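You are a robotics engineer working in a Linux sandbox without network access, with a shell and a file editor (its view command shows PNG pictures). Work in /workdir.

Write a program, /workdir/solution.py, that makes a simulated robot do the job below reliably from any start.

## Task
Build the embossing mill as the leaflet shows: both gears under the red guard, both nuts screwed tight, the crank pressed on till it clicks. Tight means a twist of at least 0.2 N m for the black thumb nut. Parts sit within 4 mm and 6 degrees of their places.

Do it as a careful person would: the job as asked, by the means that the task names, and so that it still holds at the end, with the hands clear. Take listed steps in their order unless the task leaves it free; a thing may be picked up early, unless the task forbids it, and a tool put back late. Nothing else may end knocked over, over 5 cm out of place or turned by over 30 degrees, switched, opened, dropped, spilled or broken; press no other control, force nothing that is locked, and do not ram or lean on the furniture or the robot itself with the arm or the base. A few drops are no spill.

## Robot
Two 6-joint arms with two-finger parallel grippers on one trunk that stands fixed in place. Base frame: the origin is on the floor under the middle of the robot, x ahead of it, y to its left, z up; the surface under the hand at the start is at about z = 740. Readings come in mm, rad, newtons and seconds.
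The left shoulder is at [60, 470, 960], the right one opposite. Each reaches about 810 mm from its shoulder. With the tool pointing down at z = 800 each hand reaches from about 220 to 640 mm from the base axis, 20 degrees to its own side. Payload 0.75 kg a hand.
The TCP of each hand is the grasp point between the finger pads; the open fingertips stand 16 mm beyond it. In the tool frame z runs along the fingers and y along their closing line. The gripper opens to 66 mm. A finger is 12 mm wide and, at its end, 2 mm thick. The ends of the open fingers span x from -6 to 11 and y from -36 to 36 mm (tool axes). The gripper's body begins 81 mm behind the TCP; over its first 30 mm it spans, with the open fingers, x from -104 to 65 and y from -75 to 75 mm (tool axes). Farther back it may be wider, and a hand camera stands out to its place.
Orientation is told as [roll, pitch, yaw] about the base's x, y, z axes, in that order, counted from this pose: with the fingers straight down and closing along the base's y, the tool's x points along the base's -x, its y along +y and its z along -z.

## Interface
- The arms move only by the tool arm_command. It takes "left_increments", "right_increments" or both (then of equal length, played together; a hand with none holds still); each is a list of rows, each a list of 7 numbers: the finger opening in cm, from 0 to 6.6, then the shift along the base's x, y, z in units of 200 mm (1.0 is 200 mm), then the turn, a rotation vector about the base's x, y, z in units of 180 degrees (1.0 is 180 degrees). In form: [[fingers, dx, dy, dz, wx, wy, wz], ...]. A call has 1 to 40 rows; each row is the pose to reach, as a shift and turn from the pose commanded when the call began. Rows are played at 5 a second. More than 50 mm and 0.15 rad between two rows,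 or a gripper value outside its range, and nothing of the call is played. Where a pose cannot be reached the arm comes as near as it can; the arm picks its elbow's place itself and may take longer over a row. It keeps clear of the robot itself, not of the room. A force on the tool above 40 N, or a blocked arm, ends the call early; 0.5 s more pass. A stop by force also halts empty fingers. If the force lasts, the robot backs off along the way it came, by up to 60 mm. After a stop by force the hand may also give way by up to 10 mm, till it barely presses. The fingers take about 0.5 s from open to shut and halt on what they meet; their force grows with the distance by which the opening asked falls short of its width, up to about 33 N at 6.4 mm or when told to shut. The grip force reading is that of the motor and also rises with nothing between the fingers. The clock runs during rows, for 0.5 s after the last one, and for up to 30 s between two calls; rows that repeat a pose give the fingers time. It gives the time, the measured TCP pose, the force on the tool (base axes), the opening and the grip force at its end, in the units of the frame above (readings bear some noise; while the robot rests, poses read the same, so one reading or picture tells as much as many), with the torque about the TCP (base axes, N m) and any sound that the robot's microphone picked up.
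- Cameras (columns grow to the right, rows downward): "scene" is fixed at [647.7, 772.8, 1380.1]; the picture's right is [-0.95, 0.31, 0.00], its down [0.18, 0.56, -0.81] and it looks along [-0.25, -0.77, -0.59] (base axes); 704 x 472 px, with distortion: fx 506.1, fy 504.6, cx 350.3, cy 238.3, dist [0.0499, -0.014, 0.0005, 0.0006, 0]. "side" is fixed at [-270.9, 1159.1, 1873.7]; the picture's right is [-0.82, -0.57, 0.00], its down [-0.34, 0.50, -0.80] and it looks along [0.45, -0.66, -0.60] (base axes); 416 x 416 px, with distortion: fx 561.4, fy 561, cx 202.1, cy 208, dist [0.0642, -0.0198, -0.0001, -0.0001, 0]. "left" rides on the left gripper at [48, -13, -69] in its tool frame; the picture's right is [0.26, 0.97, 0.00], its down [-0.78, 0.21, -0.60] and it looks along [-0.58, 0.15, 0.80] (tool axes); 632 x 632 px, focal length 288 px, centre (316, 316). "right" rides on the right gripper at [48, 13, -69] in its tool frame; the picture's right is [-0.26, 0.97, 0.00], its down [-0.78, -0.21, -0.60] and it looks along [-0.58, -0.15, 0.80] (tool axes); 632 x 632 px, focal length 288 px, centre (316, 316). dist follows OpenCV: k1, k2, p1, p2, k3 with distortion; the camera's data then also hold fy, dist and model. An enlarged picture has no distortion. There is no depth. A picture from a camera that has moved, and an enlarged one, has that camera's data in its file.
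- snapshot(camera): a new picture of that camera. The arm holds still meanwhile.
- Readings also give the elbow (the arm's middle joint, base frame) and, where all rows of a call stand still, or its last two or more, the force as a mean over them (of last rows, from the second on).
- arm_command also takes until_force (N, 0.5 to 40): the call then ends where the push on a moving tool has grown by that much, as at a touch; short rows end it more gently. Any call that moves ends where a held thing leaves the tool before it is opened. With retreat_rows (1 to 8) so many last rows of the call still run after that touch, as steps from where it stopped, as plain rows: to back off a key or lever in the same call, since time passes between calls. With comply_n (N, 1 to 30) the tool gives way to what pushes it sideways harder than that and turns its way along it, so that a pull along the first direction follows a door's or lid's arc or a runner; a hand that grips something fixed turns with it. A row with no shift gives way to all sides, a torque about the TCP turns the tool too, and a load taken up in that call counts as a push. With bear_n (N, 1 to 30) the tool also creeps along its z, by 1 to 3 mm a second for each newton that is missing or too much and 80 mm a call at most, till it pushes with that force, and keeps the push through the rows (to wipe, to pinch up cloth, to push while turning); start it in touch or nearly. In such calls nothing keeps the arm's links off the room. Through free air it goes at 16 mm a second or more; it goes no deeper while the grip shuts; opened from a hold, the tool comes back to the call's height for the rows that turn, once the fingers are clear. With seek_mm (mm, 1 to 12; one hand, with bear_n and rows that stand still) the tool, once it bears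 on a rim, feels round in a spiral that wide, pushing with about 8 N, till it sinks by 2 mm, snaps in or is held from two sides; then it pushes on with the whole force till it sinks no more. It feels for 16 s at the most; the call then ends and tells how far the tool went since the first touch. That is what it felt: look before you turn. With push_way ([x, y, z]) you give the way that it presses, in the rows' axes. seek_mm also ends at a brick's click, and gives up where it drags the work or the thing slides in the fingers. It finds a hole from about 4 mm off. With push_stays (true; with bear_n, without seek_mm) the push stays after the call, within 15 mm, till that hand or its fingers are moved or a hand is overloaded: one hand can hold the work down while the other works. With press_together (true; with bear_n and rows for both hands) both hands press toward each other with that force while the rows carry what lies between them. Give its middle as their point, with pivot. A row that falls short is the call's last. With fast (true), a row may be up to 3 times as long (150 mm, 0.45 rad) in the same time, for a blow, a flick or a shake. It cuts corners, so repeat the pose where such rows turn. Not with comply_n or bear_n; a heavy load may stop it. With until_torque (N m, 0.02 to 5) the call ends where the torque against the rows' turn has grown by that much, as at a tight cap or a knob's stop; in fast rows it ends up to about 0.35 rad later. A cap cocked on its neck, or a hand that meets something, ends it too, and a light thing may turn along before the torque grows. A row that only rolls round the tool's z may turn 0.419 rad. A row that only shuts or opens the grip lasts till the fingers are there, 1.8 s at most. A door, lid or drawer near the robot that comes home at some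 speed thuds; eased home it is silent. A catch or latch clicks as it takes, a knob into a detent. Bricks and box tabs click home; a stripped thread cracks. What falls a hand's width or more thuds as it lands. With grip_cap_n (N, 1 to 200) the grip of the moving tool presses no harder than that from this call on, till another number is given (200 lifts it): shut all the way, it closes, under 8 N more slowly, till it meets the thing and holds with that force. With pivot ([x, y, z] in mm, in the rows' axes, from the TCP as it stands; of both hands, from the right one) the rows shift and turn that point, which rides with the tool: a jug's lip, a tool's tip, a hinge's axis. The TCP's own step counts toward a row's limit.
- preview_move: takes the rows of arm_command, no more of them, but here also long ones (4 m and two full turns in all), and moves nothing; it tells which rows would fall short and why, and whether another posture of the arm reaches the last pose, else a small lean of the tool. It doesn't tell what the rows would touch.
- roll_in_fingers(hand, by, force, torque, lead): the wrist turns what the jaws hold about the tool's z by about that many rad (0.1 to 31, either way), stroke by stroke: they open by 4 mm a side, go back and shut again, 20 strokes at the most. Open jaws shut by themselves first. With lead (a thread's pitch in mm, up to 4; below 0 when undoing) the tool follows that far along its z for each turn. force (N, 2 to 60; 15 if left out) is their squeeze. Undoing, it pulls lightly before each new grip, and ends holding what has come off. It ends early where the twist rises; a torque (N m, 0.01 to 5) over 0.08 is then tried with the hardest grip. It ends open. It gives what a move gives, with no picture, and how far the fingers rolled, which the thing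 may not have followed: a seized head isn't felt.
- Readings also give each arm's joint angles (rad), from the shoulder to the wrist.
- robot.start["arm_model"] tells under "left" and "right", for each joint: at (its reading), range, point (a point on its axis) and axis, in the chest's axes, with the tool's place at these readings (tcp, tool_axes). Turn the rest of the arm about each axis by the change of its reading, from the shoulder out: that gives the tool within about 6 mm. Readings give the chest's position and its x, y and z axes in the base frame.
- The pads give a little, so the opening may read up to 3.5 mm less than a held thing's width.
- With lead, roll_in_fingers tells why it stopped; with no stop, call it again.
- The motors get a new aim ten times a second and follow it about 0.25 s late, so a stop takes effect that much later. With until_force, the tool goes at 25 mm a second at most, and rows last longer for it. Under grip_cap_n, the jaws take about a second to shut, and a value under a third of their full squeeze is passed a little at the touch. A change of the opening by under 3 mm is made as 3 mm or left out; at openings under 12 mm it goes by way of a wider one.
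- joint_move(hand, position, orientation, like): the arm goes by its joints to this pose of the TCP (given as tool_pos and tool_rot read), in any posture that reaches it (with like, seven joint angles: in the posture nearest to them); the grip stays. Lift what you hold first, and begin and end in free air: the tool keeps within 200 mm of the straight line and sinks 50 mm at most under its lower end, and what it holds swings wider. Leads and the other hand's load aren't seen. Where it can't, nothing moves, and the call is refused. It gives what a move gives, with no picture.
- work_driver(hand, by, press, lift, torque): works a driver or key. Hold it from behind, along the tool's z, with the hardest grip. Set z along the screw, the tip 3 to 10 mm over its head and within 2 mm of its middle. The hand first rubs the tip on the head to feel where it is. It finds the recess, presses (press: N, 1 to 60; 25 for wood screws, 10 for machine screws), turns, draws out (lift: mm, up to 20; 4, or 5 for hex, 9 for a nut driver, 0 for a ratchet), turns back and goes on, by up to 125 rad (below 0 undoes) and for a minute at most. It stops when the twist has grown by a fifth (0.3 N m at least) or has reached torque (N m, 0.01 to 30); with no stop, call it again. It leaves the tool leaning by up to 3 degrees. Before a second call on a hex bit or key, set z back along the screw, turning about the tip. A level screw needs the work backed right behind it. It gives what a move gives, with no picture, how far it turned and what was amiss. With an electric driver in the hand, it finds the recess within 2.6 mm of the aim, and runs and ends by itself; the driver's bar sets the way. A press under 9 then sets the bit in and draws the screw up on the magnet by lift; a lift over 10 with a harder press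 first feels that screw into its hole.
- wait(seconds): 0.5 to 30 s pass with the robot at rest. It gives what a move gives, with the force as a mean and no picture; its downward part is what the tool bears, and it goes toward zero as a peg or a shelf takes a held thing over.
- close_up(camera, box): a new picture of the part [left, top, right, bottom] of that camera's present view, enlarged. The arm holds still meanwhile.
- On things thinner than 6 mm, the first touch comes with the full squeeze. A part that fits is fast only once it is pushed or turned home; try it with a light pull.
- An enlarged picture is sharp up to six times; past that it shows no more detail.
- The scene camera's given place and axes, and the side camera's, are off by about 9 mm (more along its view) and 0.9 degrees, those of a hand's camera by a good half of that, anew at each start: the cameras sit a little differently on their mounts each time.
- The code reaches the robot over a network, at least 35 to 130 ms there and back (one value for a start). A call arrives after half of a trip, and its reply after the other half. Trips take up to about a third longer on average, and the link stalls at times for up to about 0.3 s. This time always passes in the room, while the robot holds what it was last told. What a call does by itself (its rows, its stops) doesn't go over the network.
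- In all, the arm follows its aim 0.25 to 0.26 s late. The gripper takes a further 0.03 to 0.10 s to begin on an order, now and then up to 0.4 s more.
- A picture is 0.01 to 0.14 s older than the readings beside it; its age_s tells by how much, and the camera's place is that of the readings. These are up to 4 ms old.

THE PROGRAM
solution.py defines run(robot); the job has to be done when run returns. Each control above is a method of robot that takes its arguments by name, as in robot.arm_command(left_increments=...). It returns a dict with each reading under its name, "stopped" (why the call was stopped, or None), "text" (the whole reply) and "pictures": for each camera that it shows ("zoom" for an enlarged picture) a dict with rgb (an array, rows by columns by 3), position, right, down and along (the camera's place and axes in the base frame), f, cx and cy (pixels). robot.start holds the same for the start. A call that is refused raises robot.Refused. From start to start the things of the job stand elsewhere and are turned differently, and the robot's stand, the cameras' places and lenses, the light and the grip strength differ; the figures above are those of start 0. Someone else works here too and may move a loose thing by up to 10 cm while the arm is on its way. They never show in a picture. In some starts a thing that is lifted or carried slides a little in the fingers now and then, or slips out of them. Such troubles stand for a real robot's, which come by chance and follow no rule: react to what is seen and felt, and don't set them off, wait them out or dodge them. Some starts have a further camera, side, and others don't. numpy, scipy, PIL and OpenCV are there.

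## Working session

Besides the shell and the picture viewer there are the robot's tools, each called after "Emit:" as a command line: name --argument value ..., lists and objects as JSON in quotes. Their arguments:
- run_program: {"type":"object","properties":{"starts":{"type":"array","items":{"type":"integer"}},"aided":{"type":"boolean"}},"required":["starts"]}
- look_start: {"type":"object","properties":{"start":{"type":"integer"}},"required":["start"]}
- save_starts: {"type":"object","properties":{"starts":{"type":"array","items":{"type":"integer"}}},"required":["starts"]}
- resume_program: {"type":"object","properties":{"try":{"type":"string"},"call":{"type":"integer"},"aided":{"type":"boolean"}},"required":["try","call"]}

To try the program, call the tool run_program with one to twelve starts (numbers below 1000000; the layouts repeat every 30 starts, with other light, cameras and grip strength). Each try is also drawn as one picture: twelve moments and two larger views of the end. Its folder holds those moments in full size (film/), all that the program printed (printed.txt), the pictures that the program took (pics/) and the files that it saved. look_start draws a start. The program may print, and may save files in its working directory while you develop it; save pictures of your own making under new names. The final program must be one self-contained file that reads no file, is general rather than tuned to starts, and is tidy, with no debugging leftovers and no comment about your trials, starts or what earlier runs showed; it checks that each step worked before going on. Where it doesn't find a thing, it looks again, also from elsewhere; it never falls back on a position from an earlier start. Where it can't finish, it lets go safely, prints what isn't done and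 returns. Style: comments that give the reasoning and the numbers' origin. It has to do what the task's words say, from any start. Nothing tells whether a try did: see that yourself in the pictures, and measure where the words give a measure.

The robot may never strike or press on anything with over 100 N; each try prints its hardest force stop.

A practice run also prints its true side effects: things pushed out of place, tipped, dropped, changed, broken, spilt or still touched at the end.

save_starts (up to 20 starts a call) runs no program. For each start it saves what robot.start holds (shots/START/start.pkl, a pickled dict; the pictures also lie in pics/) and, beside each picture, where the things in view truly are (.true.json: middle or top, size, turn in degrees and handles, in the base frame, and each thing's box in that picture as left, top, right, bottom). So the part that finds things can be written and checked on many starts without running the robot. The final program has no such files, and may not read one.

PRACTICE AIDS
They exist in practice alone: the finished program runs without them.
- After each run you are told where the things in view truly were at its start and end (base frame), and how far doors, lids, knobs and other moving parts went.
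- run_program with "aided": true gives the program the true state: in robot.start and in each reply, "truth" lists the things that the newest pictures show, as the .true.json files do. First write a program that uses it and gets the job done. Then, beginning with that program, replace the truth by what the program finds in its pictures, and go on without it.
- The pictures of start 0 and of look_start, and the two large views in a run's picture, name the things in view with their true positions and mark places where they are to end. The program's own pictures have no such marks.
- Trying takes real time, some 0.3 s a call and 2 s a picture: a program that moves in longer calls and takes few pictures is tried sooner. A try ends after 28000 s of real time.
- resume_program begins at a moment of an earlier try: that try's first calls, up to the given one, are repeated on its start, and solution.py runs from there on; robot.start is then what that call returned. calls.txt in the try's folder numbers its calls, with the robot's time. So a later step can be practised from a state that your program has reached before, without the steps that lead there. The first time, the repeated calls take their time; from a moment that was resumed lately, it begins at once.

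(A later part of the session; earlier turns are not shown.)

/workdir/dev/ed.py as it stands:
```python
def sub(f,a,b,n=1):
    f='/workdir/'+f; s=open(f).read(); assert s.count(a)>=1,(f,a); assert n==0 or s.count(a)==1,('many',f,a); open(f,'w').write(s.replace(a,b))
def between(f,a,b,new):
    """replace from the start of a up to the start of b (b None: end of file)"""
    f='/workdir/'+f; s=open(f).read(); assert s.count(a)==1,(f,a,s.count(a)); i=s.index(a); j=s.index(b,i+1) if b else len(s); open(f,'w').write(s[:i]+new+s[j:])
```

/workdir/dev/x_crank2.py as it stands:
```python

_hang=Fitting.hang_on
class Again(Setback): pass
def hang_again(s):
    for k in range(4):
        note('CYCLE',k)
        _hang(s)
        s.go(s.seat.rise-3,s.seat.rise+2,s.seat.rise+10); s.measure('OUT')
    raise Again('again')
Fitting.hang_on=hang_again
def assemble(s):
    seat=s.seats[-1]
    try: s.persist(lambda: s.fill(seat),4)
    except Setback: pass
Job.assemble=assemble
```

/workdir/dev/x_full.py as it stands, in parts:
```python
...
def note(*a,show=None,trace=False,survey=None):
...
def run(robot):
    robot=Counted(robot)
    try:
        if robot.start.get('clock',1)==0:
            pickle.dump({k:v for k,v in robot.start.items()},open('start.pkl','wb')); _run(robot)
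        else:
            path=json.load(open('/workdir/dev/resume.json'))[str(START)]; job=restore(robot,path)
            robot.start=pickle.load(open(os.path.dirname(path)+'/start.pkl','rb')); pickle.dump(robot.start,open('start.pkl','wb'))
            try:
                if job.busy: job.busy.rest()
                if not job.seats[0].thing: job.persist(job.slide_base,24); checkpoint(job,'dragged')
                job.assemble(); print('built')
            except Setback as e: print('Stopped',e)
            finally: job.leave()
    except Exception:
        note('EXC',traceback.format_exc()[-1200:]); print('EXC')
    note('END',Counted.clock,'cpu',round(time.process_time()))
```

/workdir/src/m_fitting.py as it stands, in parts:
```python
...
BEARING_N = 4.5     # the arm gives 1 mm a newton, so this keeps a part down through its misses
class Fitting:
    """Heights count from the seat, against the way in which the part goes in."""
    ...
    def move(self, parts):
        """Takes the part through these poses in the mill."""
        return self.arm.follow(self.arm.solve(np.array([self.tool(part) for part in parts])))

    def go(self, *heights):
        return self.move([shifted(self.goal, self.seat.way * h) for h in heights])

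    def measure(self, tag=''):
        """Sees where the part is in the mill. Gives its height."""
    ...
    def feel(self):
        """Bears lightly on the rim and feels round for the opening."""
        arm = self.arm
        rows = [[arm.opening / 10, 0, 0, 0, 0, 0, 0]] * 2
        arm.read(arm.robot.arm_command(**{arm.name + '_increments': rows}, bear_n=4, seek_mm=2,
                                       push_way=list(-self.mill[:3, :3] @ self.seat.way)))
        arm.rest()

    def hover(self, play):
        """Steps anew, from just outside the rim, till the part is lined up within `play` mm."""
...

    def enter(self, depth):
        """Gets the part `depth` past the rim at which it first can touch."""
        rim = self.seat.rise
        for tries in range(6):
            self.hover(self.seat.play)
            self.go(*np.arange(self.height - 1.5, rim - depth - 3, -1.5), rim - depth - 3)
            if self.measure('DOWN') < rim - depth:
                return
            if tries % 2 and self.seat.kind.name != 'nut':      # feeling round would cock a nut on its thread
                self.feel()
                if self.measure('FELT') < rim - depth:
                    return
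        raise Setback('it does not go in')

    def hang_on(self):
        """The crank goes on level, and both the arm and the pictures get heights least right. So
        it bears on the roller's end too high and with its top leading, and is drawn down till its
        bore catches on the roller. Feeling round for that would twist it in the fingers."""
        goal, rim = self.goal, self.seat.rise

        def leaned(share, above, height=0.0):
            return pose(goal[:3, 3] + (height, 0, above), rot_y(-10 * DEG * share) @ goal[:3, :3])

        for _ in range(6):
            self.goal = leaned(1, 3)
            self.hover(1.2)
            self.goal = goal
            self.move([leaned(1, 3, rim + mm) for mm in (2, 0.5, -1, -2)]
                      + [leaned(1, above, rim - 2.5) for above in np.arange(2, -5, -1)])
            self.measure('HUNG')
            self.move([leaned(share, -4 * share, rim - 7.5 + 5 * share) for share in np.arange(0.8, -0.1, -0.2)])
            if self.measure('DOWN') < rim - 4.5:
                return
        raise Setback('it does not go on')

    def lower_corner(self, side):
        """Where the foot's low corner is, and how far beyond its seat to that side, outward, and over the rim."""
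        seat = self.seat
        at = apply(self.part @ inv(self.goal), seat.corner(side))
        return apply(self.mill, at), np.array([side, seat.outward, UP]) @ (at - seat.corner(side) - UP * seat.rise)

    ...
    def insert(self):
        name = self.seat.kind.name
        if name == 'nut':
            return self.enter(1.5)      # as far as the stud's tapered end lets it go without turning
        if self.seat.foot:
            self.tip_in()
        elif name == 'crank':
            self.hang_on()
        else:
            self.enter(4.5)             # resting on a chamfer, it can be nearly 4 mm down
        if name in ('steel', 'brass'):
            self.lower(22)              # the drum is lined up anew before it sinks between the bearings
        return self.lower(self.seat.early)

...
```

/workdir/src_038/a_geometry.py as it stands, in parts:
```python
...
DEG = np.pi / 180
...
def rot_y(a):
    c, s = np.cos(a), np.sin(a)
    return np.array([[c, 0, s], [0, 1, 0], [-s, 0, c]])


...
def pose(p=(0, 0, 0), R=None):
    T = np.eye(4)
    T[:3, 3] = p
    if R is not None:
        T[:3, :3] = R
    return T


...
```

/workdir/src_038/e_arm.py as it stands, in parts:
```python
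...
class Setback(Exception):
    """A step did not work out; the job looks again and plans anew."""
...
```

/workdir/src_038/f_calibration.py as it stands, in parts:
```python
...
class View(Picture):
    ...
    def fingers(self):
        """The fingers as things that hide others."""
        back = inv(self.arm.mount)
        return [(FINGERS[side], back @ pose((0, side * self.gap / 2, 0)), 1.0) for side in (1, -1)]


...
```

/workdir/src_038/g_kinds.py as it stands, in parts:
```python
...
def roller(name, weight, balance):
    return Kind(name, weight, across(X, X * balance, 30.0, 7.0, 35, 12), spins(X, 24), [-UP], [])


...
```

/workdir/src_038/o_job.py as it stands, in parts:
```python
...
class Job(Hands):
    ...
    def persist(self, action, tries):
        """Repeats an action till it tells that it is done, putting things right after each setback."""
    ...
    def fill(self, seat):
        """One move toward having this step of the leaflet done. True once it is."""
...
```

```bash
cd /workdir; grep -E "CYCLE|HOVER|HUNG|DOWN|OUT|SETBACK|SAID|PLAN|room" runs/039_start229/log.txt | awk '{ if ($2=="HOVER") {h=$0; n++} else { if (h!="") print h " x" n; h=""; n=0; print } }' | cut -c1-125
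```

```text
1016 PLAN crank 1.08 right True [ 577.2 -506.5  758.4] [61.0  0.0 80.4] 
1029 room 0.34 0.24 
1029 CYCLE 0 
1033   HOVER [ 0.0 -0.6 -0.2] over entry 4.62 left 16.62 [-0.1 -0.2  0.0] [-7.6 -7.4 -3.6]  x2
1035   HUNG [0.0 0.2 1.0] over entry -1.48 left 10.52 [ 0.0 -6.6 -1.1] [4.4 0.2 5.1] 
1037   DOWN [0.0 1.7 1.4] over entry -2.36 left 9.64 [-0.0 -1.1  0.7] [ 3.8 -0.9  0.9] 
1039   HOVER [ 0.0 -0.6 -0.8] over entry 3.53 left 15.53 [-0.0  0.2 -0.1] [-1.1 -1.0 -1.9]  x1
1041   HUNG [0.0 0.9 0.9] over entry -1.78 left 10.22 [ 0.9 -6.2 -1.7] [5.1 2.1 5.8] 
1043   DOWN [0.0 1.0 1.2] over entry -8.64 left 3.36 [-0.6  0.2  1.1] [-1.5 -1.1 -1.6] 
1045   OUT [0.0 2.1 3.7] over entry 8.52 left 20.52 [ 0.6  0.4 -0.7] [ 4.4  5.1 -1.6] 
1045 CYCLE 1 
1049   HOVER [0.0 0.5 0.1] over entry 3.97 left 15.97 [ 0.3  0.1 -0.1] [ 4.3  4.4 -2.0]  x2
1051   HUNG [ 0.0 -0.7  1.1] over entry -1.45 left 10.55 [  0.1 -10.1   0.5] [2.7 0.3 5.0] 
1053   DOWN [0.0 0.6 0.4] over entry -8.73 left 3.27 [ 0.9 -0.4  0.4] [ 2.6  3.7 -2.0] 
1055   OUT [0.0 1.4 1.0] over entry 7.52 left 19.52 [ 1.3  0.1 -0.6] [-0.2  0.1 -1.2] 
1055 CYCLE 2 
1057   HOVER [ 0.0 -0.7 -0.3] over entry 2.58 left 14.58 [ 0.4 -0.6  0.4] [ 0.4  1.7 -1.9]  x1
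1059   HUNG [0.0 0.5 2.8] over entry -1.28 left 10.72 [-0.2 -9.6  0.9] [-17.9 -21.4   1.8] 
1061   DOWN [0.0 2.5 1.3] over entry -2.23 left 9.77 [ 0.2 -1.3  0.6] [-1.1 -5.5  0.0] 
1063   HOVER [ 0.0  0.2 -0.1] over entry 2.88 left 14.88 [-0.3  0.3 -0.1] [ 5.1  5.1 -1.6]  x1
1065   HUNG [ 0.0 -0.4  2.1] over entry -1.15 left 10.85 [-0.9 -9.2  0.9] [3.9 1.4 5.3] 
1067   DOWN [ 0.0 -0.9  0.4] over entry -7.89 left 4.11 [ 0.1 -0.3  0.2] [-2.3 -2.8 -3.8] 
1069   OUT [0.0 1.4 3.9] over entry 7.86 left 19.86 [ 0.4  0.6 -0.1] [ 5.8  4.0 -1.0] 
1069 CYCLE 3 
1071   HOVER [ 0.0  0.1 -0.2] over entry 3.25 left 15.25 [-0.3  0.2 -0.2] [-2.0 -2.3 -2.5]  x1
1073   HUNG [0.0 0.5 2.5] over entry -0.16 left 11.84 [-0.5 -9.4  0.6] [-4.7 -7.8  5.6] 
1075   DOWN [0.0 0.6 0.7] over entry -3.03 left 8.97 [ 0.2 -1.1  0.6] [7.7 2.9 2.0] 
1077   HOVER [ 0.0  0.5 -0.4] over entry 3.5 left 15.5 [ 0.2  0.3 -0.4] [ 0.3  0.1 -2.6]  x1
1079   HUNG [ 0.0 -1.4  1.3] over entry -1.48 left 10.52 [-0.8 -9.6  1.0] [-0.3 -2.8  7.0] 
1081   DOWN [ 0.0 -0.4  0.9] over entry -8.44 left 3.56 [ 0.4 -0.2  0.4] [-1.9 -1.3 -3.3] 
1083   OUT [0.0 1.3 3.6] over entry 9.94 left 21.94 [-0.2  0.7 -0.1] [-0.9 -1.5 -1.0] 
1084 SETBACK again  @fill>bring>fit>insert>hang_again
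1092 PLAN crank 1.37 right True [ 361.1 -200.5  748.1] [61.0  0.0 80.4] 
1103 room 0.46 1.37 
1103 CYCLE 0 
1109   HOVER [ 0.0 -0.1 -0.1] over entry 4.25 left 16.25 [-0.4 -0.1 -0.0] [ 0.9  1.1 -2.6]  x3
1111   HUNG [0.0 0.7 0.7] over entry -3.87 left 8.13 [ 0.2 -9.3 -0.1] [-2.1 -2.0  3.0] 
1113   DOWN [0.0 0.2 1.8] over entry -8.39 left 3.61 [-0.2  0.5  0.2] [-0.6 -1.4 -3.3] 
1115   OUT [0.0 1.8 2.7] over entry 8.96 left 20.96 [-0.0  0.6  0.1] [ 0.3 -3.3 -1.8] 
1115 CYCLE 1 
1117   HOVER [ 0.0  0.1 -0.5] over entry 3.6 left 15.6 [ 0.0 -0.1  0.3] [ 1.4  3.6 -2.2]  x1
1119   HUNG [0.0 1.2 0.2] over entry -2.77 left 9.23 [ 0.0 -2.2  2.9] [-1.9 -4.8  1.7] 
1121   DOWN [0.0 0.5 0.3] over entry -6.58 left 5.42 [-0.1  0.1 -0.7] [-2.9 -3.2 -1.0] 
1123   OUT [0.0 0.6 2.5] over entry 8.46 left 20.46 [0.5 0.7 0.2] [-0.5  1.6 -2.6] 
1123 CYCLE 2 
1125   HOVER [0.0 0.3 0.3] over entry 3.7 left 15.7 [ 0.1  0.0 -0.3] [-0.4 -2.7 -2.0]  x1
1127   HUNG [ 0.0 -0.8  0.1] over entry -1.4 left 10.6 [ 0.1 -9.4 -0.7] [-4.4 -4.2  4.3] 
1129   DOWN [0.0 0.2 1.1] over entry -6.51 left 5.49 [-0.1  0.1 -1.0] [ 0.0  3.5 -1.1] 
1131   OUT [0.0 0.6 2.1] over entry 7.93 left 19.93 [0.0 0.6 0.0] [-0.2 -0.7 -1.8] 
1131 CYCLE 3 
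1135   HOVER [ 0.0 -0.1 -0.6] over entry 3.33 left 15.33 [-0.0 -0.2  0.1] [ 0.8  6.5 -3.5]  x2
1137   HUNG [ 0.0 -0.0  2.3] over entry -0.91 left 11.09 [ 0.4 -9.2 -1.1] [-4.0 -3.3  6.8] 
1139   DOWN [ 0.0 -0.2  0.8] over entry -6.79 left 5.21 [-0.7  0.4 -0.1] [-1.3 -1.7 -3.0] 
1141   OUT [0.0 0.5 3.4] over entry 8.02 left 20.02 [ 0.7  0.4 -0.3] [-0.3  1.8 -1.1] 
1142 SETBACK again  @fill>bring>fit>insert>hang_again
1150 PLAN crank 1.57 right True [ 362.1 -200.1  747.9] [61.0  0.0 80.4] 
1161 room 0.4 0.54 
1161 CYCLE 0 
1165   HOVER [ 0.0  0.6 -0.7] over entry 4.61 left 16.61 [-0.1 -0.1 -0.1] [ 2.6  2.4 -2.3]  x2
1167   HUNG [ 0.0 -0.4 -1.1] over entry -4.46 left 7.54 [ 1.7 -6.3 -2.7] [ 0.9  1.0 -0.4] 
1169   DOWN [ 0.0 -0.5 -0.7] over entry -8.45 left 3.55 [ 0.2 -0.3 -0.4] [11.8 11.3 -3.1] 
1171   OUT [0.0 0.4 3.3] over entry 8.68 left 20.68 [1.0 0.4 0.1] [ 0.4  0.8 -3.0] 
1171 CYCLE 1 
1173   HOVER [ 0.0 -0.6 -0.5] over entry 2.62 left 14.62 [ 0.4  0.2 -0.3] [ 4.3  5.0 -2.7]  x1
1175   HUNG [ 0.0 -0.2 -1.6] over entry -2.9 left 9.1 [ 0.5 -9.7  0.2] [7.4 7.3 1.7] 
1177   DOWN [ 0.0  0.3 -0.2] over entry -6.79 left 5.21 [-0.1  0.0  0.4] [ 0.6  0.9 -3.4] 
1179   OUT [0.0 1.4 1.1] over entry 8.78 left 20.78 [ 0.6  0.4 -0.2] [ 0.8  1.7 -1.6] 
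1179 CYCLE 2 
1181   HOVER [ 0.0 -0.3 -0.6] over entry 2.63 left 14.63 [0.2 0.0 0.2] [ 6.5  7.4 -2.2]  x1
1183   HUNG [ 0.0 -0.3 -1.6] over entry -2.53 left 9.47 [ 0.1 -9.6  0.1] [-0.1 -1.7 -1.4] 
1185   DOWN [ 0.0  0.7 -0.7] over entry -3.99 left 8.01 [-0.0 -0.7  0.4] [-0.8 -2.9 -3.5] 
1187   HOVER [ 0.0 -0.8  1.0] over entry 3.79 left 15.79 [ 0.4 -0.4 -0.1] [-7.0 -8.1 -3.0]  x1
1189   HUNG [ 0.0 -0.2 -1.3] over entry -3.26 left 8.74 [ 0.2 -9.2  0.2] [-5.5 -6.3 -0.3] 
1191   DOWN [ 0.0  0.5 -0.3] over entry -7.37 left 4.63 [-0.2  0.2  0.4] [ 4.7  5.0 -2.7] 
1193   OUT [0.0 1.4 2.2] over entry 8.07 left 20.07 [ 0.4  0.2 -0.2] [-1.0 -2.3 -1.4] 
1193 CYCLE 3 
1195   HOVER [ 0.0 -0.8  0.1] over entry 3.25 left 15.25 [0.1 0.0 0.1] [-4.0 -3.2 -3.1]  x1
1197   HUNG [ 0.0 -0.3 -0.7] over entry -3.28 left 8.72 [ 0.2 -9.6  0.0] [-12.0 -13.5  -1.7] 
1199   DOWN [ 0.0  0.1 -0.7] over entry -7.55 left 4.45 [-0.3 -0.0  0.3] [-1.5  0.9 -4.7] 
1201   OUT [0.0 0.8 3.6] over entry 8.0 left 20.0 [ 0.7  0.3 -0.1] [ 4.4  4.3 -1.2] 
1202 SETBACK again  @fill>bring>fit>insert>hang_again
1210 PLAN crank 1.93 right True [ 499.1 -181.8  747.3] [61.0  0.0 80.4] 
1221 room 0.47 1.55 
1221 CYCLE 0 
1223   HOVER [ 0.0 -0.2  0.3] over entry 5.1 left 17.1 [-0.9  0.0  0.6] [-0.9 -1.5 -3.5]  x1
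1225   HUNG [0.0 1.2 0.7] over entry -2.08 left 9.92 [-1.3 -3.2  2.6] [-2.2 -4.4  2.1] 
1227   DOWN [0.0 0.5 2.0] over entry -8.22 left 3.78 [-0.1  0.5 -0.2] [ 0.8  0.0 -3.2] 
1229   OUT [0.0 0.7 2.8] over entry 7.3 left 19.3 [0.1 0.6 0.1] [ 0.4  3.0 -1.7] 
1229 CYCLE 1 
1231   HOVER [0.0 0.1 0.1] over entry 3.52 left 15.52 [0.2 0.1 0.1] [-1.3  0.6 -2.8]  x1
1233   HUNG [0.0 1.6 0.9] over entry -2.05 left 9.95 [-0.2 -8.7 -0.2] [-2.1 -7.0  3.4] 
1235   DOWN [  0.0  11.0 -14.6] over entry -13.29 left -1.29 [-1.6 10.7  5.7] [-1.5 -4.6 -3.0] 
1237   OUT [ 0.0 -0.0  4.5] over entry 8.2 left 20.2 [-1.2 -0.3 -1.3] [-1.5 -3.8 -1.1] 
1237 CYCLE 2 
1239   HOVER [ 0.0 -0.6  0.1] over entry 4.38 left 16.38 [-1.2  0.2  0.1] [ 1.1  1.7 -4.0]  x1
1241   HUNG [ 0.0 -0.7  0.1] over entry -4.25 left 7.75 [-1.1 -9.9  0.4] [ 0.1  0.8 -1.8] 
1243   DOWN [0.0 1.5 5.1] over entry -9.52 left 2.48 [-0.6  0.8 -0.0] [ 1.8  2.9 -1.1] 
1245   OUT [ 0.0 -2.8  5.4] over entry 8.24 left 20.24 [-1.5  0.5 -0.4] [-1.1 -1.3 -2.5] 
1245 CYCLE 3 
1247   HOVER [ 0.0 -0.9  1.0] over entry 3.28 left 15.28 [-1.0  0.7  0.4] [ 0.8  3.7 -3.3]  x1
1250   HUNG [ 0.0 -0.7  1.5] over entry -1.97 left 10.03 [-1.9 -9.7  0.1] [-3.0 -9.8  1.3] 
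1252   DOWN [0.0 1.3 0.4] over entry -2.84 left 9.16 [-1.5 -0.5 -1.0] [ 1.2 -1.5 -1.2] 
1255   HOVER [0.0 0.1 0.0] over entry 2.63 left 14.63 [0.3 0.2 0.2] [-0.3  3.1 -4.0]  x1
1258   HUNG [0.0 0.0 3.4] over entry -2.48 left 9.52 [-0.6 -9.2 -0.8] [-1.9  0.8  4.5] 
1260   DOWN [0.0 1.8 1.6] over entry -2.53 left 9.47 [-0.6 -0.8 -1.1] [-0.8 -3.8  0.3] 
1266   HOVER [ 0.0 -0.2  0.5] over entry 3.83 left 15.83 [-0.4  0.2 -0.1] [-0.4 -1.8 -3.7]  x2
1269   HUNG [ 0.0 -0.7  2.8] over entry -0.37 left 11.63 [ 0.2 -9.4 -1.3] [-6.8 -7.2  6.7] 
1271   DOWN [0.0 2.5 0.6] over entry -2.48 left 9.52 [ 0.1 -0.4 -1.6] [-2.1 -9.9  1.2] 
1274   HOVER [0.0 0.1 0.6] over entry 2.71 left 14.71 [-0.1  0.4  0.5] [ 1.0  2.0 -3.5]  x1
1277   HUNG [0.0 0.0 2.5] over entry -0.56 left 11.44 [ 0.4 -9.4 -1.5] [-5.5 -8.4  6.4] 
1279   DOWN [0.0 1.4 1.6] over entry -2.48 left 9.52 [-0.7 -0.6 -1.2] [-2.4 -6.3  0.4] 
1282   HOVER [0.0 0.2 0.7] over entry 3.52 left 15.52 [-0.1  0.4  0.5] [ 1.7  5.1 -4.2]  x1
1285   HUNG [0.0 0.1 3.1] over entry -0.96 left 11.04 [ 0.5 -9.1 -1.6] [ -5.6 -10.3   7.1] 
1287   DOWN [0.0 1.6 2.2] over entry -2.44 left 9.56 [-0.2 -0.6 -1.5] [-1.8 -4.4  1.0] 
1290   HOVER [ 0.0 -0.5  0.7] over entry 3.14 left 15.14 [-0.3  0.4  0.2] [-0.5 -2.1 -2.5]  x1
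1293   HUNG [ 0.0 -0.1  3.1] over entry -0.66 left 11.34 [ 0.6 -9.0 -1.4] [-5.7 -9.8  6.9] 
1295   DOWN [0.0 1.4 1.2] over entry -2.46 left 9.54 [-0.3 -0.7 -1.2] [ -2.1 -11.7   0.2] 
1296 SETBACK it does not go on  @fill>bring>fit>insert>hang_again>hang_on
```

```bash
cd /workdir && python3 - <<'E'
import sys; sys.path.insert(0,'/workdir/dev')
from ed import *
between('src/m_fitting.py','    def enter(self, depth):','    def lower_corner','''    def enter(self, depth):
        """Gets the part `depth` past the rim at which it first can touch. Feeling round is kept
        for the bearings and rollers: it would cock a nut, and twist the crank in the fingers."""
        rim, name = self.seat.rise, self.seat.kind.name
        for tries in range(6):
            if tries % 2 and name == 'crank':
                self.hang_on()
            else:
                self.hover(self.seat.play)
                self.go(*np.arange(self.height - 1.5, rim - depth - 3, -1.5), rim - depth - 3)
            if self.measure('DOWN') < rim - depth:
                return
            if tries % 2 and name not in ('nut', 'crank'):
                self.feel()
                if self.measure('FELT') < rim - depth:
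                    return
        raise Setback('it does not go in')

    def hang_on(self):
        """The crank goes on level, and both the arm and the pictures get heights least right. So
        it bears lightly on the roller's end, too high and with its top leading, and is drawn
        down till its bore catches on the roller. Friction holds it back by some 4 mm."""
        goal, rim = self.goal, self.seat.rise

        def leaned(share, above, height=0.0):
            return pose(goal[:3, 3] + (height, 0, above), rot_y(-10 * DEG * share) @ goal[:3, :3])

        try:
            self.goal = leaned(1, 2.5)
            self.hover(1.2)
        finally:
            self.goal = goal
        self.move([leaned(1, 2.5, rim + mm) for mm in (2, 1, 0)])
        self.arm.resistance = 0.6 * BEARING_N * self.mill[:3, 0]
        self.move([leaned(1, above, rim - 1) for above in np.arange(2, -7, -1)])
        self.measure('HUNG')
        self.move([leaned(share, -6 * share, rim - 6 + 5 * share) for share in np.arange(0.8, -0.1, -0.2)])
        self.arm.resistance = np.zeros(3)

''')
sub('src/m_fitting.py',"""        elif name == 'crank':
            self.hang_on()
""","")
open('dev/x_crank2.py','w').write('''
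class Again(Setback): pass
def enter(s,depth):
    for k in range(5):
        note('CYCLE',k)
        s.hang_on(); s.measure('DOWN')
        s.go(s.seat.rise-3,s.seat.rise+2,s.seat.rise+10); s.measure('OUT')
    raise Again('again')
Fitting.enter=enter
def assemble(s):
    seat=s.seats[-1]
    try: s.persist(lambda: s.fill(seat),3)
    except Setback: pass
Job.assemble=assemble
''')
E
python3 dev/build.py dev/x_full.py dev/x_crank2.py
```

```text
(no output)
```

Emit:
resume_program --try "038_start229" --call 1015

```text
start 229: the program ran to its end; ended at 1827 s after 203 calls; force stops 0; side effects: none; picture: runs/040_start229/film.png
truly, at the start (base frame, mm): mill base middle [470.0, -129.0, 798.0], turned -20.0 degrees; bronze bearing middle [404.0, 72.0, 753.0], turned 90.0 degrees; bronze bearing middle [566.0, 126.0, 755.0], turned 35.0 degrees; black spacer bearing middle [316.0, 63.0, 755.0], turned -4.0 degrees; black spacer bearing middle [563.0, 26.0, 760.0], turned 3.0 degrees; white top bearing middle [462.0, 115.0, 757.0], turned 40.0 degrees; white top bearing middle [507.0, 20.0, 750.0], turned -74.0 degrees; plain steel roller middle [427.0, -379.0, 769.0], turned 175.0 degrees; engraved brass roller middle [493.0, -394.0, 769.0], turned 175.0 degrees; top plate middle [581.0, -383.0, 760.0], turned -95.0 degrees; feed table middle [641.0, 84.0, 778.0], turned 56.0 degrees; feed table middle [714.0, 176.0, 760.0], turned -168.0 degrees; gear guard middle [549.0, 183.0, 797.0], turned -123.0 degrees; black thumb nut middle [373.0, 131.0, 747.0], turned 67.0 degrees; black thumb nut middle [678.0, 248.0, 751.0], turned -170.0 degrees; crank middle [568.0, -514.0, 758.0], turned -5.0 degrees
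truly, at the end (base frame, mm): mill base middle [305.0, -5.0, 798.0], turned -87.0 degrees; bronze bearing middle [308.0, -58.0, 783.0], turned -86.0 degrees; bronze bearing middle [303.0, 29.0, 783.0], turned 93.0 degrees; black spacer bearing middle [308.0, -58.0, 805.0], turned -86.0 degrees; black spacer bearing middle [303.0, 30.0, 805.0], turned 93.0 degrees; white top bearing middle [308.0, -59.0, 830.0], turned 94.0 degrees; white top bearing middle [303.0, 30.0, 830.0], turned -87.0 degrees; plain steel roller middle [305.0, -9.0, 790.0], turned -177.0 degrees; engraved brass roller middle [306.0, -17.0, 821.0], turned 4.0 degrees; top plate middle [306.0, -14.0, 844.0], turned -87.0 degrees; feed table middle [355.0, -12.0, 775.0], turned 93.0 degrees; feed table middle [256.0, -18.0, 775.0], turned -87.0 degrees; gear guard middle [302.0, 52.0, 794.0], turned -87.0 degrees; black thumb nut middle [326.0, -58.0, 855.0], turned -138.0 degrees; black thumb nut middle [285.0, 28.0, 855.0], turned -6.0 degrees; crank middle [354.0, -206.0, 750.0], turned -45.0 degrees
built
```

```bash
cd /workdir; grep -E "HOVER|HUNG|DOWN|SETBACK|SAID|PLAN|room" runs/040_start229/log.txt | awk '{ if ($2=="HOVER") {h=$0; n++} else { if (h!="") print h " x" n; h=""; n=0; print } }' | cut -c1-115
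```

```text
1016 PLAN crank 1.08 right True [ 577.2 -506.5  758.4] [61.0  0.0 80.4] 
1029 room 0.41 0.76 
1031   HOVER [ 0.0 -0.8  1.0] over entry 3.39 left 15.39 [-0.0 -0.1  0.1] [-8.6 -9.5 -2.3]  x1
1034   HUNG [ 0.0 -0.9 -0.7] over entry -2.45 left 9.55 [-0.1 -9.1  0.0] [-8.3 -9.4  0.4] 
1036   DOWN [ 0.0 -1.4  0.8] over entry -7.37 left 4.63 [ 0.3  0.6 -0.1] [-6.7 -6.3 -4.4] 
1042   HOVER [0.0 0.3 0.9] over entry 3.92 left 15.92 [-0.7  0.8 -0.2] [-3.3 -3.5 -4.1]  x2
1045   HUNG [ 0.0 -0.5 -0.2] over entry -1.87 left 10.13 [ 1.1 -8.5 -0.4] [4.5 2.1 4.3] 
1047   DOWN [ 0.0 -1.0  0.7] over entry -9.69 left 2.31 [ 0.5  0.2 -0.0] [ 0.7  0.7 -4.1] 
1051   HOVER [0.0 0.8 0.8] over entry 2.84 left 14.84 [-0.2  0.5  0.0] [-3.1 -3.4 -1.8]  x1
1054   HUNG [ 0.0 -1.2 -1.0] over entry -1.97 left 10.03 [ 1.2 -9.5  0.1] [3.2 0.4 5.7] 
1056   DOWN [ 0.0 -1.7 -0.0] over entry -8.75 left 3.25 [ 0.4 -0.0 -0.3] [ 2.0  3.3 -3.9] 
1062   HOVER [ 0.0 -0.6 -0.9] over entry 3.35 left 15.35 [-0.2 -0.1  0.1] [ 5.4  5.6 -1.6]  x2
1065   HUNG [ 0.0 -1.4 -0.7] over entry -2.99 left 9.01 [ 0.3 -9.5  0.5] [6.1 4.4 4.3] 
1067   DOWN [ 0.0 -0.7  0.5] over entry -8.31 left 3.69 [ 0.7  0.2 -0.1] [-4.7 -4.5 -4.7] 
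1071   HOVER [ 0.0 -0.2  0.6] over entry 3.22 left 15.22 [-0.4  0.3 -0.0] [ 5.3  3.9 -2.5]  x1
1074   HUNG [ 0.0 -0.9 -0.3] over entry -3.15 left 8.85 [ 0.4 -9.4  0.6] [ -7.1 -10.2   1.3] 
1076   DOWN [ 0.0 -0.4  0.4] over entry -8.73 left 3.27 [0.2 0.0 0.2] [ 0.4  0.0 -3.0] 
1079 SETBACK again  @fill>bring>fit>insert>enter
1087 PLAN crank 1.44 right True [ 500.9 -179.7  747.5] [61.0  0.0 80.4] 
1098 room 0.42 1.58 
1100   HOVER [ 0.0 -1.2  0.2] over entry 5.49 left 17.49 [-1.5  0.5  0.8] [-0.2 -1.2 -2.3]  x1
1103   HUNG [0.0 0.2 0.6] over entry -4.02 left 7.98 [ 0.1 -8.3  0.9] [-1.7 -5.7  2.8] 
1105   DOWN [ 0.0 -0.0  1.3] over entry -9.29 left 2.71 [-0.1  1.3  0.6] [ 2.7  7.2 -2.4] 
1109   HOVER [ 0.0  0.2 -0.8] over entry 3.9 left 15.9 [-0.0  0.3  0.4] [-0.3 -2.1 -3.7]  x1
1112   HUNG [0.0 0.6 0.1] over entry -5.1 left 6.9 [ 0.6 -9.6  0.2] [-3.1 -6.4  3.7] 
1114   DOWN [ 0.0 -1.2  1.4] over entry -7.78 left 4.22 [-0.0  0.4  0.2] [ 0.0  3.1 -3.3] 
1118   HOVER [0.0 0.8 0.6] over entry 3.64 left 15.64 [0.1 0.5 0.1] [-0.6 -0.9 -3.7]  x1
1121   HUNG [0.0 0.6 0.3] over entry -5.12 left 6.88 [ 0.7 -9.6 -0.1] [-1.9 -3.0  1.2] 
1123   DOWN [ 0.0 -0.7  1.9] over entry -7.92 left 4.08 [-0.1  0.4  0.1] [ 0.0 -3.8 -2.5] 
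1127   HOVER [ 0.0 -0.6 -1.1] over entry 3.11 left 15.11 [-0.1  0.4  0.3] [ 1.9  0.2 -3.0]  x1
1130   HUNG [ 0.0  1.4 -0.7] over entry -4.74 left 7.26 [ 1.2 -9.0 -0.5] [-2.8 -6.2  2.0] 
1132   DOWN [ 0.0 -0.5  0.2] over entry -7.79 left 4.21 [0.3 0.4 0.0] [ 1.9  2.0 -4.6] 
1136   HOVER [ 0.0  0.1 -0.4] over entry 2.35 left 14.35 [0.5 1.0 0.2] [ 1.3  4.9 -2.4]  x1
1139   HUNG [ 0.0  0.2 -1.0] over entry -3.75 left 8.25 [ 0.8 -9.6  0.3] [ 0.4 -1.0  0.4] 
1141   DOWN [ 0.0 -0.2  0.7] over entry -7.45 left 4.55 [-0.2 -0.5  0.0] [ 2.4  2.1 -3.6] 
1144 SETBACK again  @fill>bring>fit>insert>enter
1152 PLAN crank 1.89 right True [ 299.0 -239.7  749.4] [61.0  0.0 80.4] 
1163 room 0.39 0.53 
1165   HOVER [ 0.0 -0.3 -0.5] over entry 3.16 left 15.16 [-0.4 -0.2  0.2] [-1.7 -1.6 -3.3]  x1
1168   HUNG [ 0.0 -0.3  0.1] over entry -2.97 left 9.03 [ 0.3 -7.0 -1.9] [-1.0 -1.7  2.8] 
1170   DOWN [ 0.0 -0.9  1.3] over entry -8.6 left 3.4 [-0.2  0.4  0.0] [-5.4 -3.9 -4.4] 
1174   HOVER [ 0.0 -0.3 -1.1] over entry 3.78 left 15.78 [-0.3  0.5 -0.3] [ 5.5  6.1 -1.6]  x1
1177   HUNG [ 0.0 -0.2  0.4] over entry -4.87 left 7.13 [ 1.2 -1.5 -4.5] [4.6 5.0 2.5] 
1179   DOWN [ 0.0 -0.5 -0.2] over entry -8.3 left 3.7 [-0.1  0.2  0.6] [-1.5 -2.0 -2.9] 
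1183   HOVER [ 0.0 -0.7 -0.9] over entry 3.79 left 15.79 [ 0.4  0.2 -0.0] [ 4.6  5.3 -2.3]  x1
1186   HUNG [ 0.0 -3.4 -0.3] over entry -1.78 left 10.22 [-0.6 -9.7  0.7] [-4.4 -4.8  2.2] 
1188   DOWN [ 0.0 -1.4  0.6] over entry -8.09 left 3.91 [ 1.5 -0.4  0.4] [ 5.7  5.7 -2.9] 
1192   HOVER [ 0.0  0.0 -0.5] over entry 3.79 left 15.79 [-0.3  0.3 -0.2] [ 4.9  5.2 -2.1]  x1
1195   HUNG [ 0.0 -2.0  1.5] over entry -0.16 left 11.84 [-0.2 -9.4  1.0] [-13.8 -19.6   2.5] 
1197   DOWN [ 0.0 -1.2  1.2] over entry -8.04 left 3.96 [ 0.6 -0.1  0.3] [-6.3 -6.4 -4.5] 
1201   HOVER [ 0.0 -0.3 -0.1] over entry 3.07 left 15.07 [ 0.0  0.4 -0.3] [ 8.2 10.2 -2.7]  x1
1204   HUNG [ 0.0 -3.2  0.5] over entry -2.38 left 9.62 [-0.6 -9.8  0.9] [-3.4 -5.7  3.4] 
1206   DOWN [ 0.0 -1.8  0.2] over entry -8.52 left 3.48 [ 0.7 -0.2  0.5] [-1.6 -1.6 -5.9] 
1209 SETBACK again  @fill>bring>fit>insert>enter
```

```bash
cd /workdir; ls; wc -l src/*.py; df -h . | tail -1
```

```text
dev
pics
runs
shots
solution.py
src
src_029
src_030
src_035
src_036
src_038
start0
   109 src/a_geometry.py
   156 src/b_shapes.py
   103 src/c_models.py
   168 src/d_vision.py
   252 src/e_arm.py
   131 src/f_calibration.py
   196 src/g_kinds.py
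   154 src/h_room.py
   198 src/i_planning.py
   118 src/j_seeing.py
    84 src/j_topview.py
    97 src/k_dragging.py
   101 src/k_shoving.py
   157 src/k_survey.py
   382 src/l_hands.py
   221 src/m_fitting.py
   133 src/n_fastening.py
   382 src/o_job.py
  3142 total
/dev/vda        252G  7.9G   74G  10% /
```

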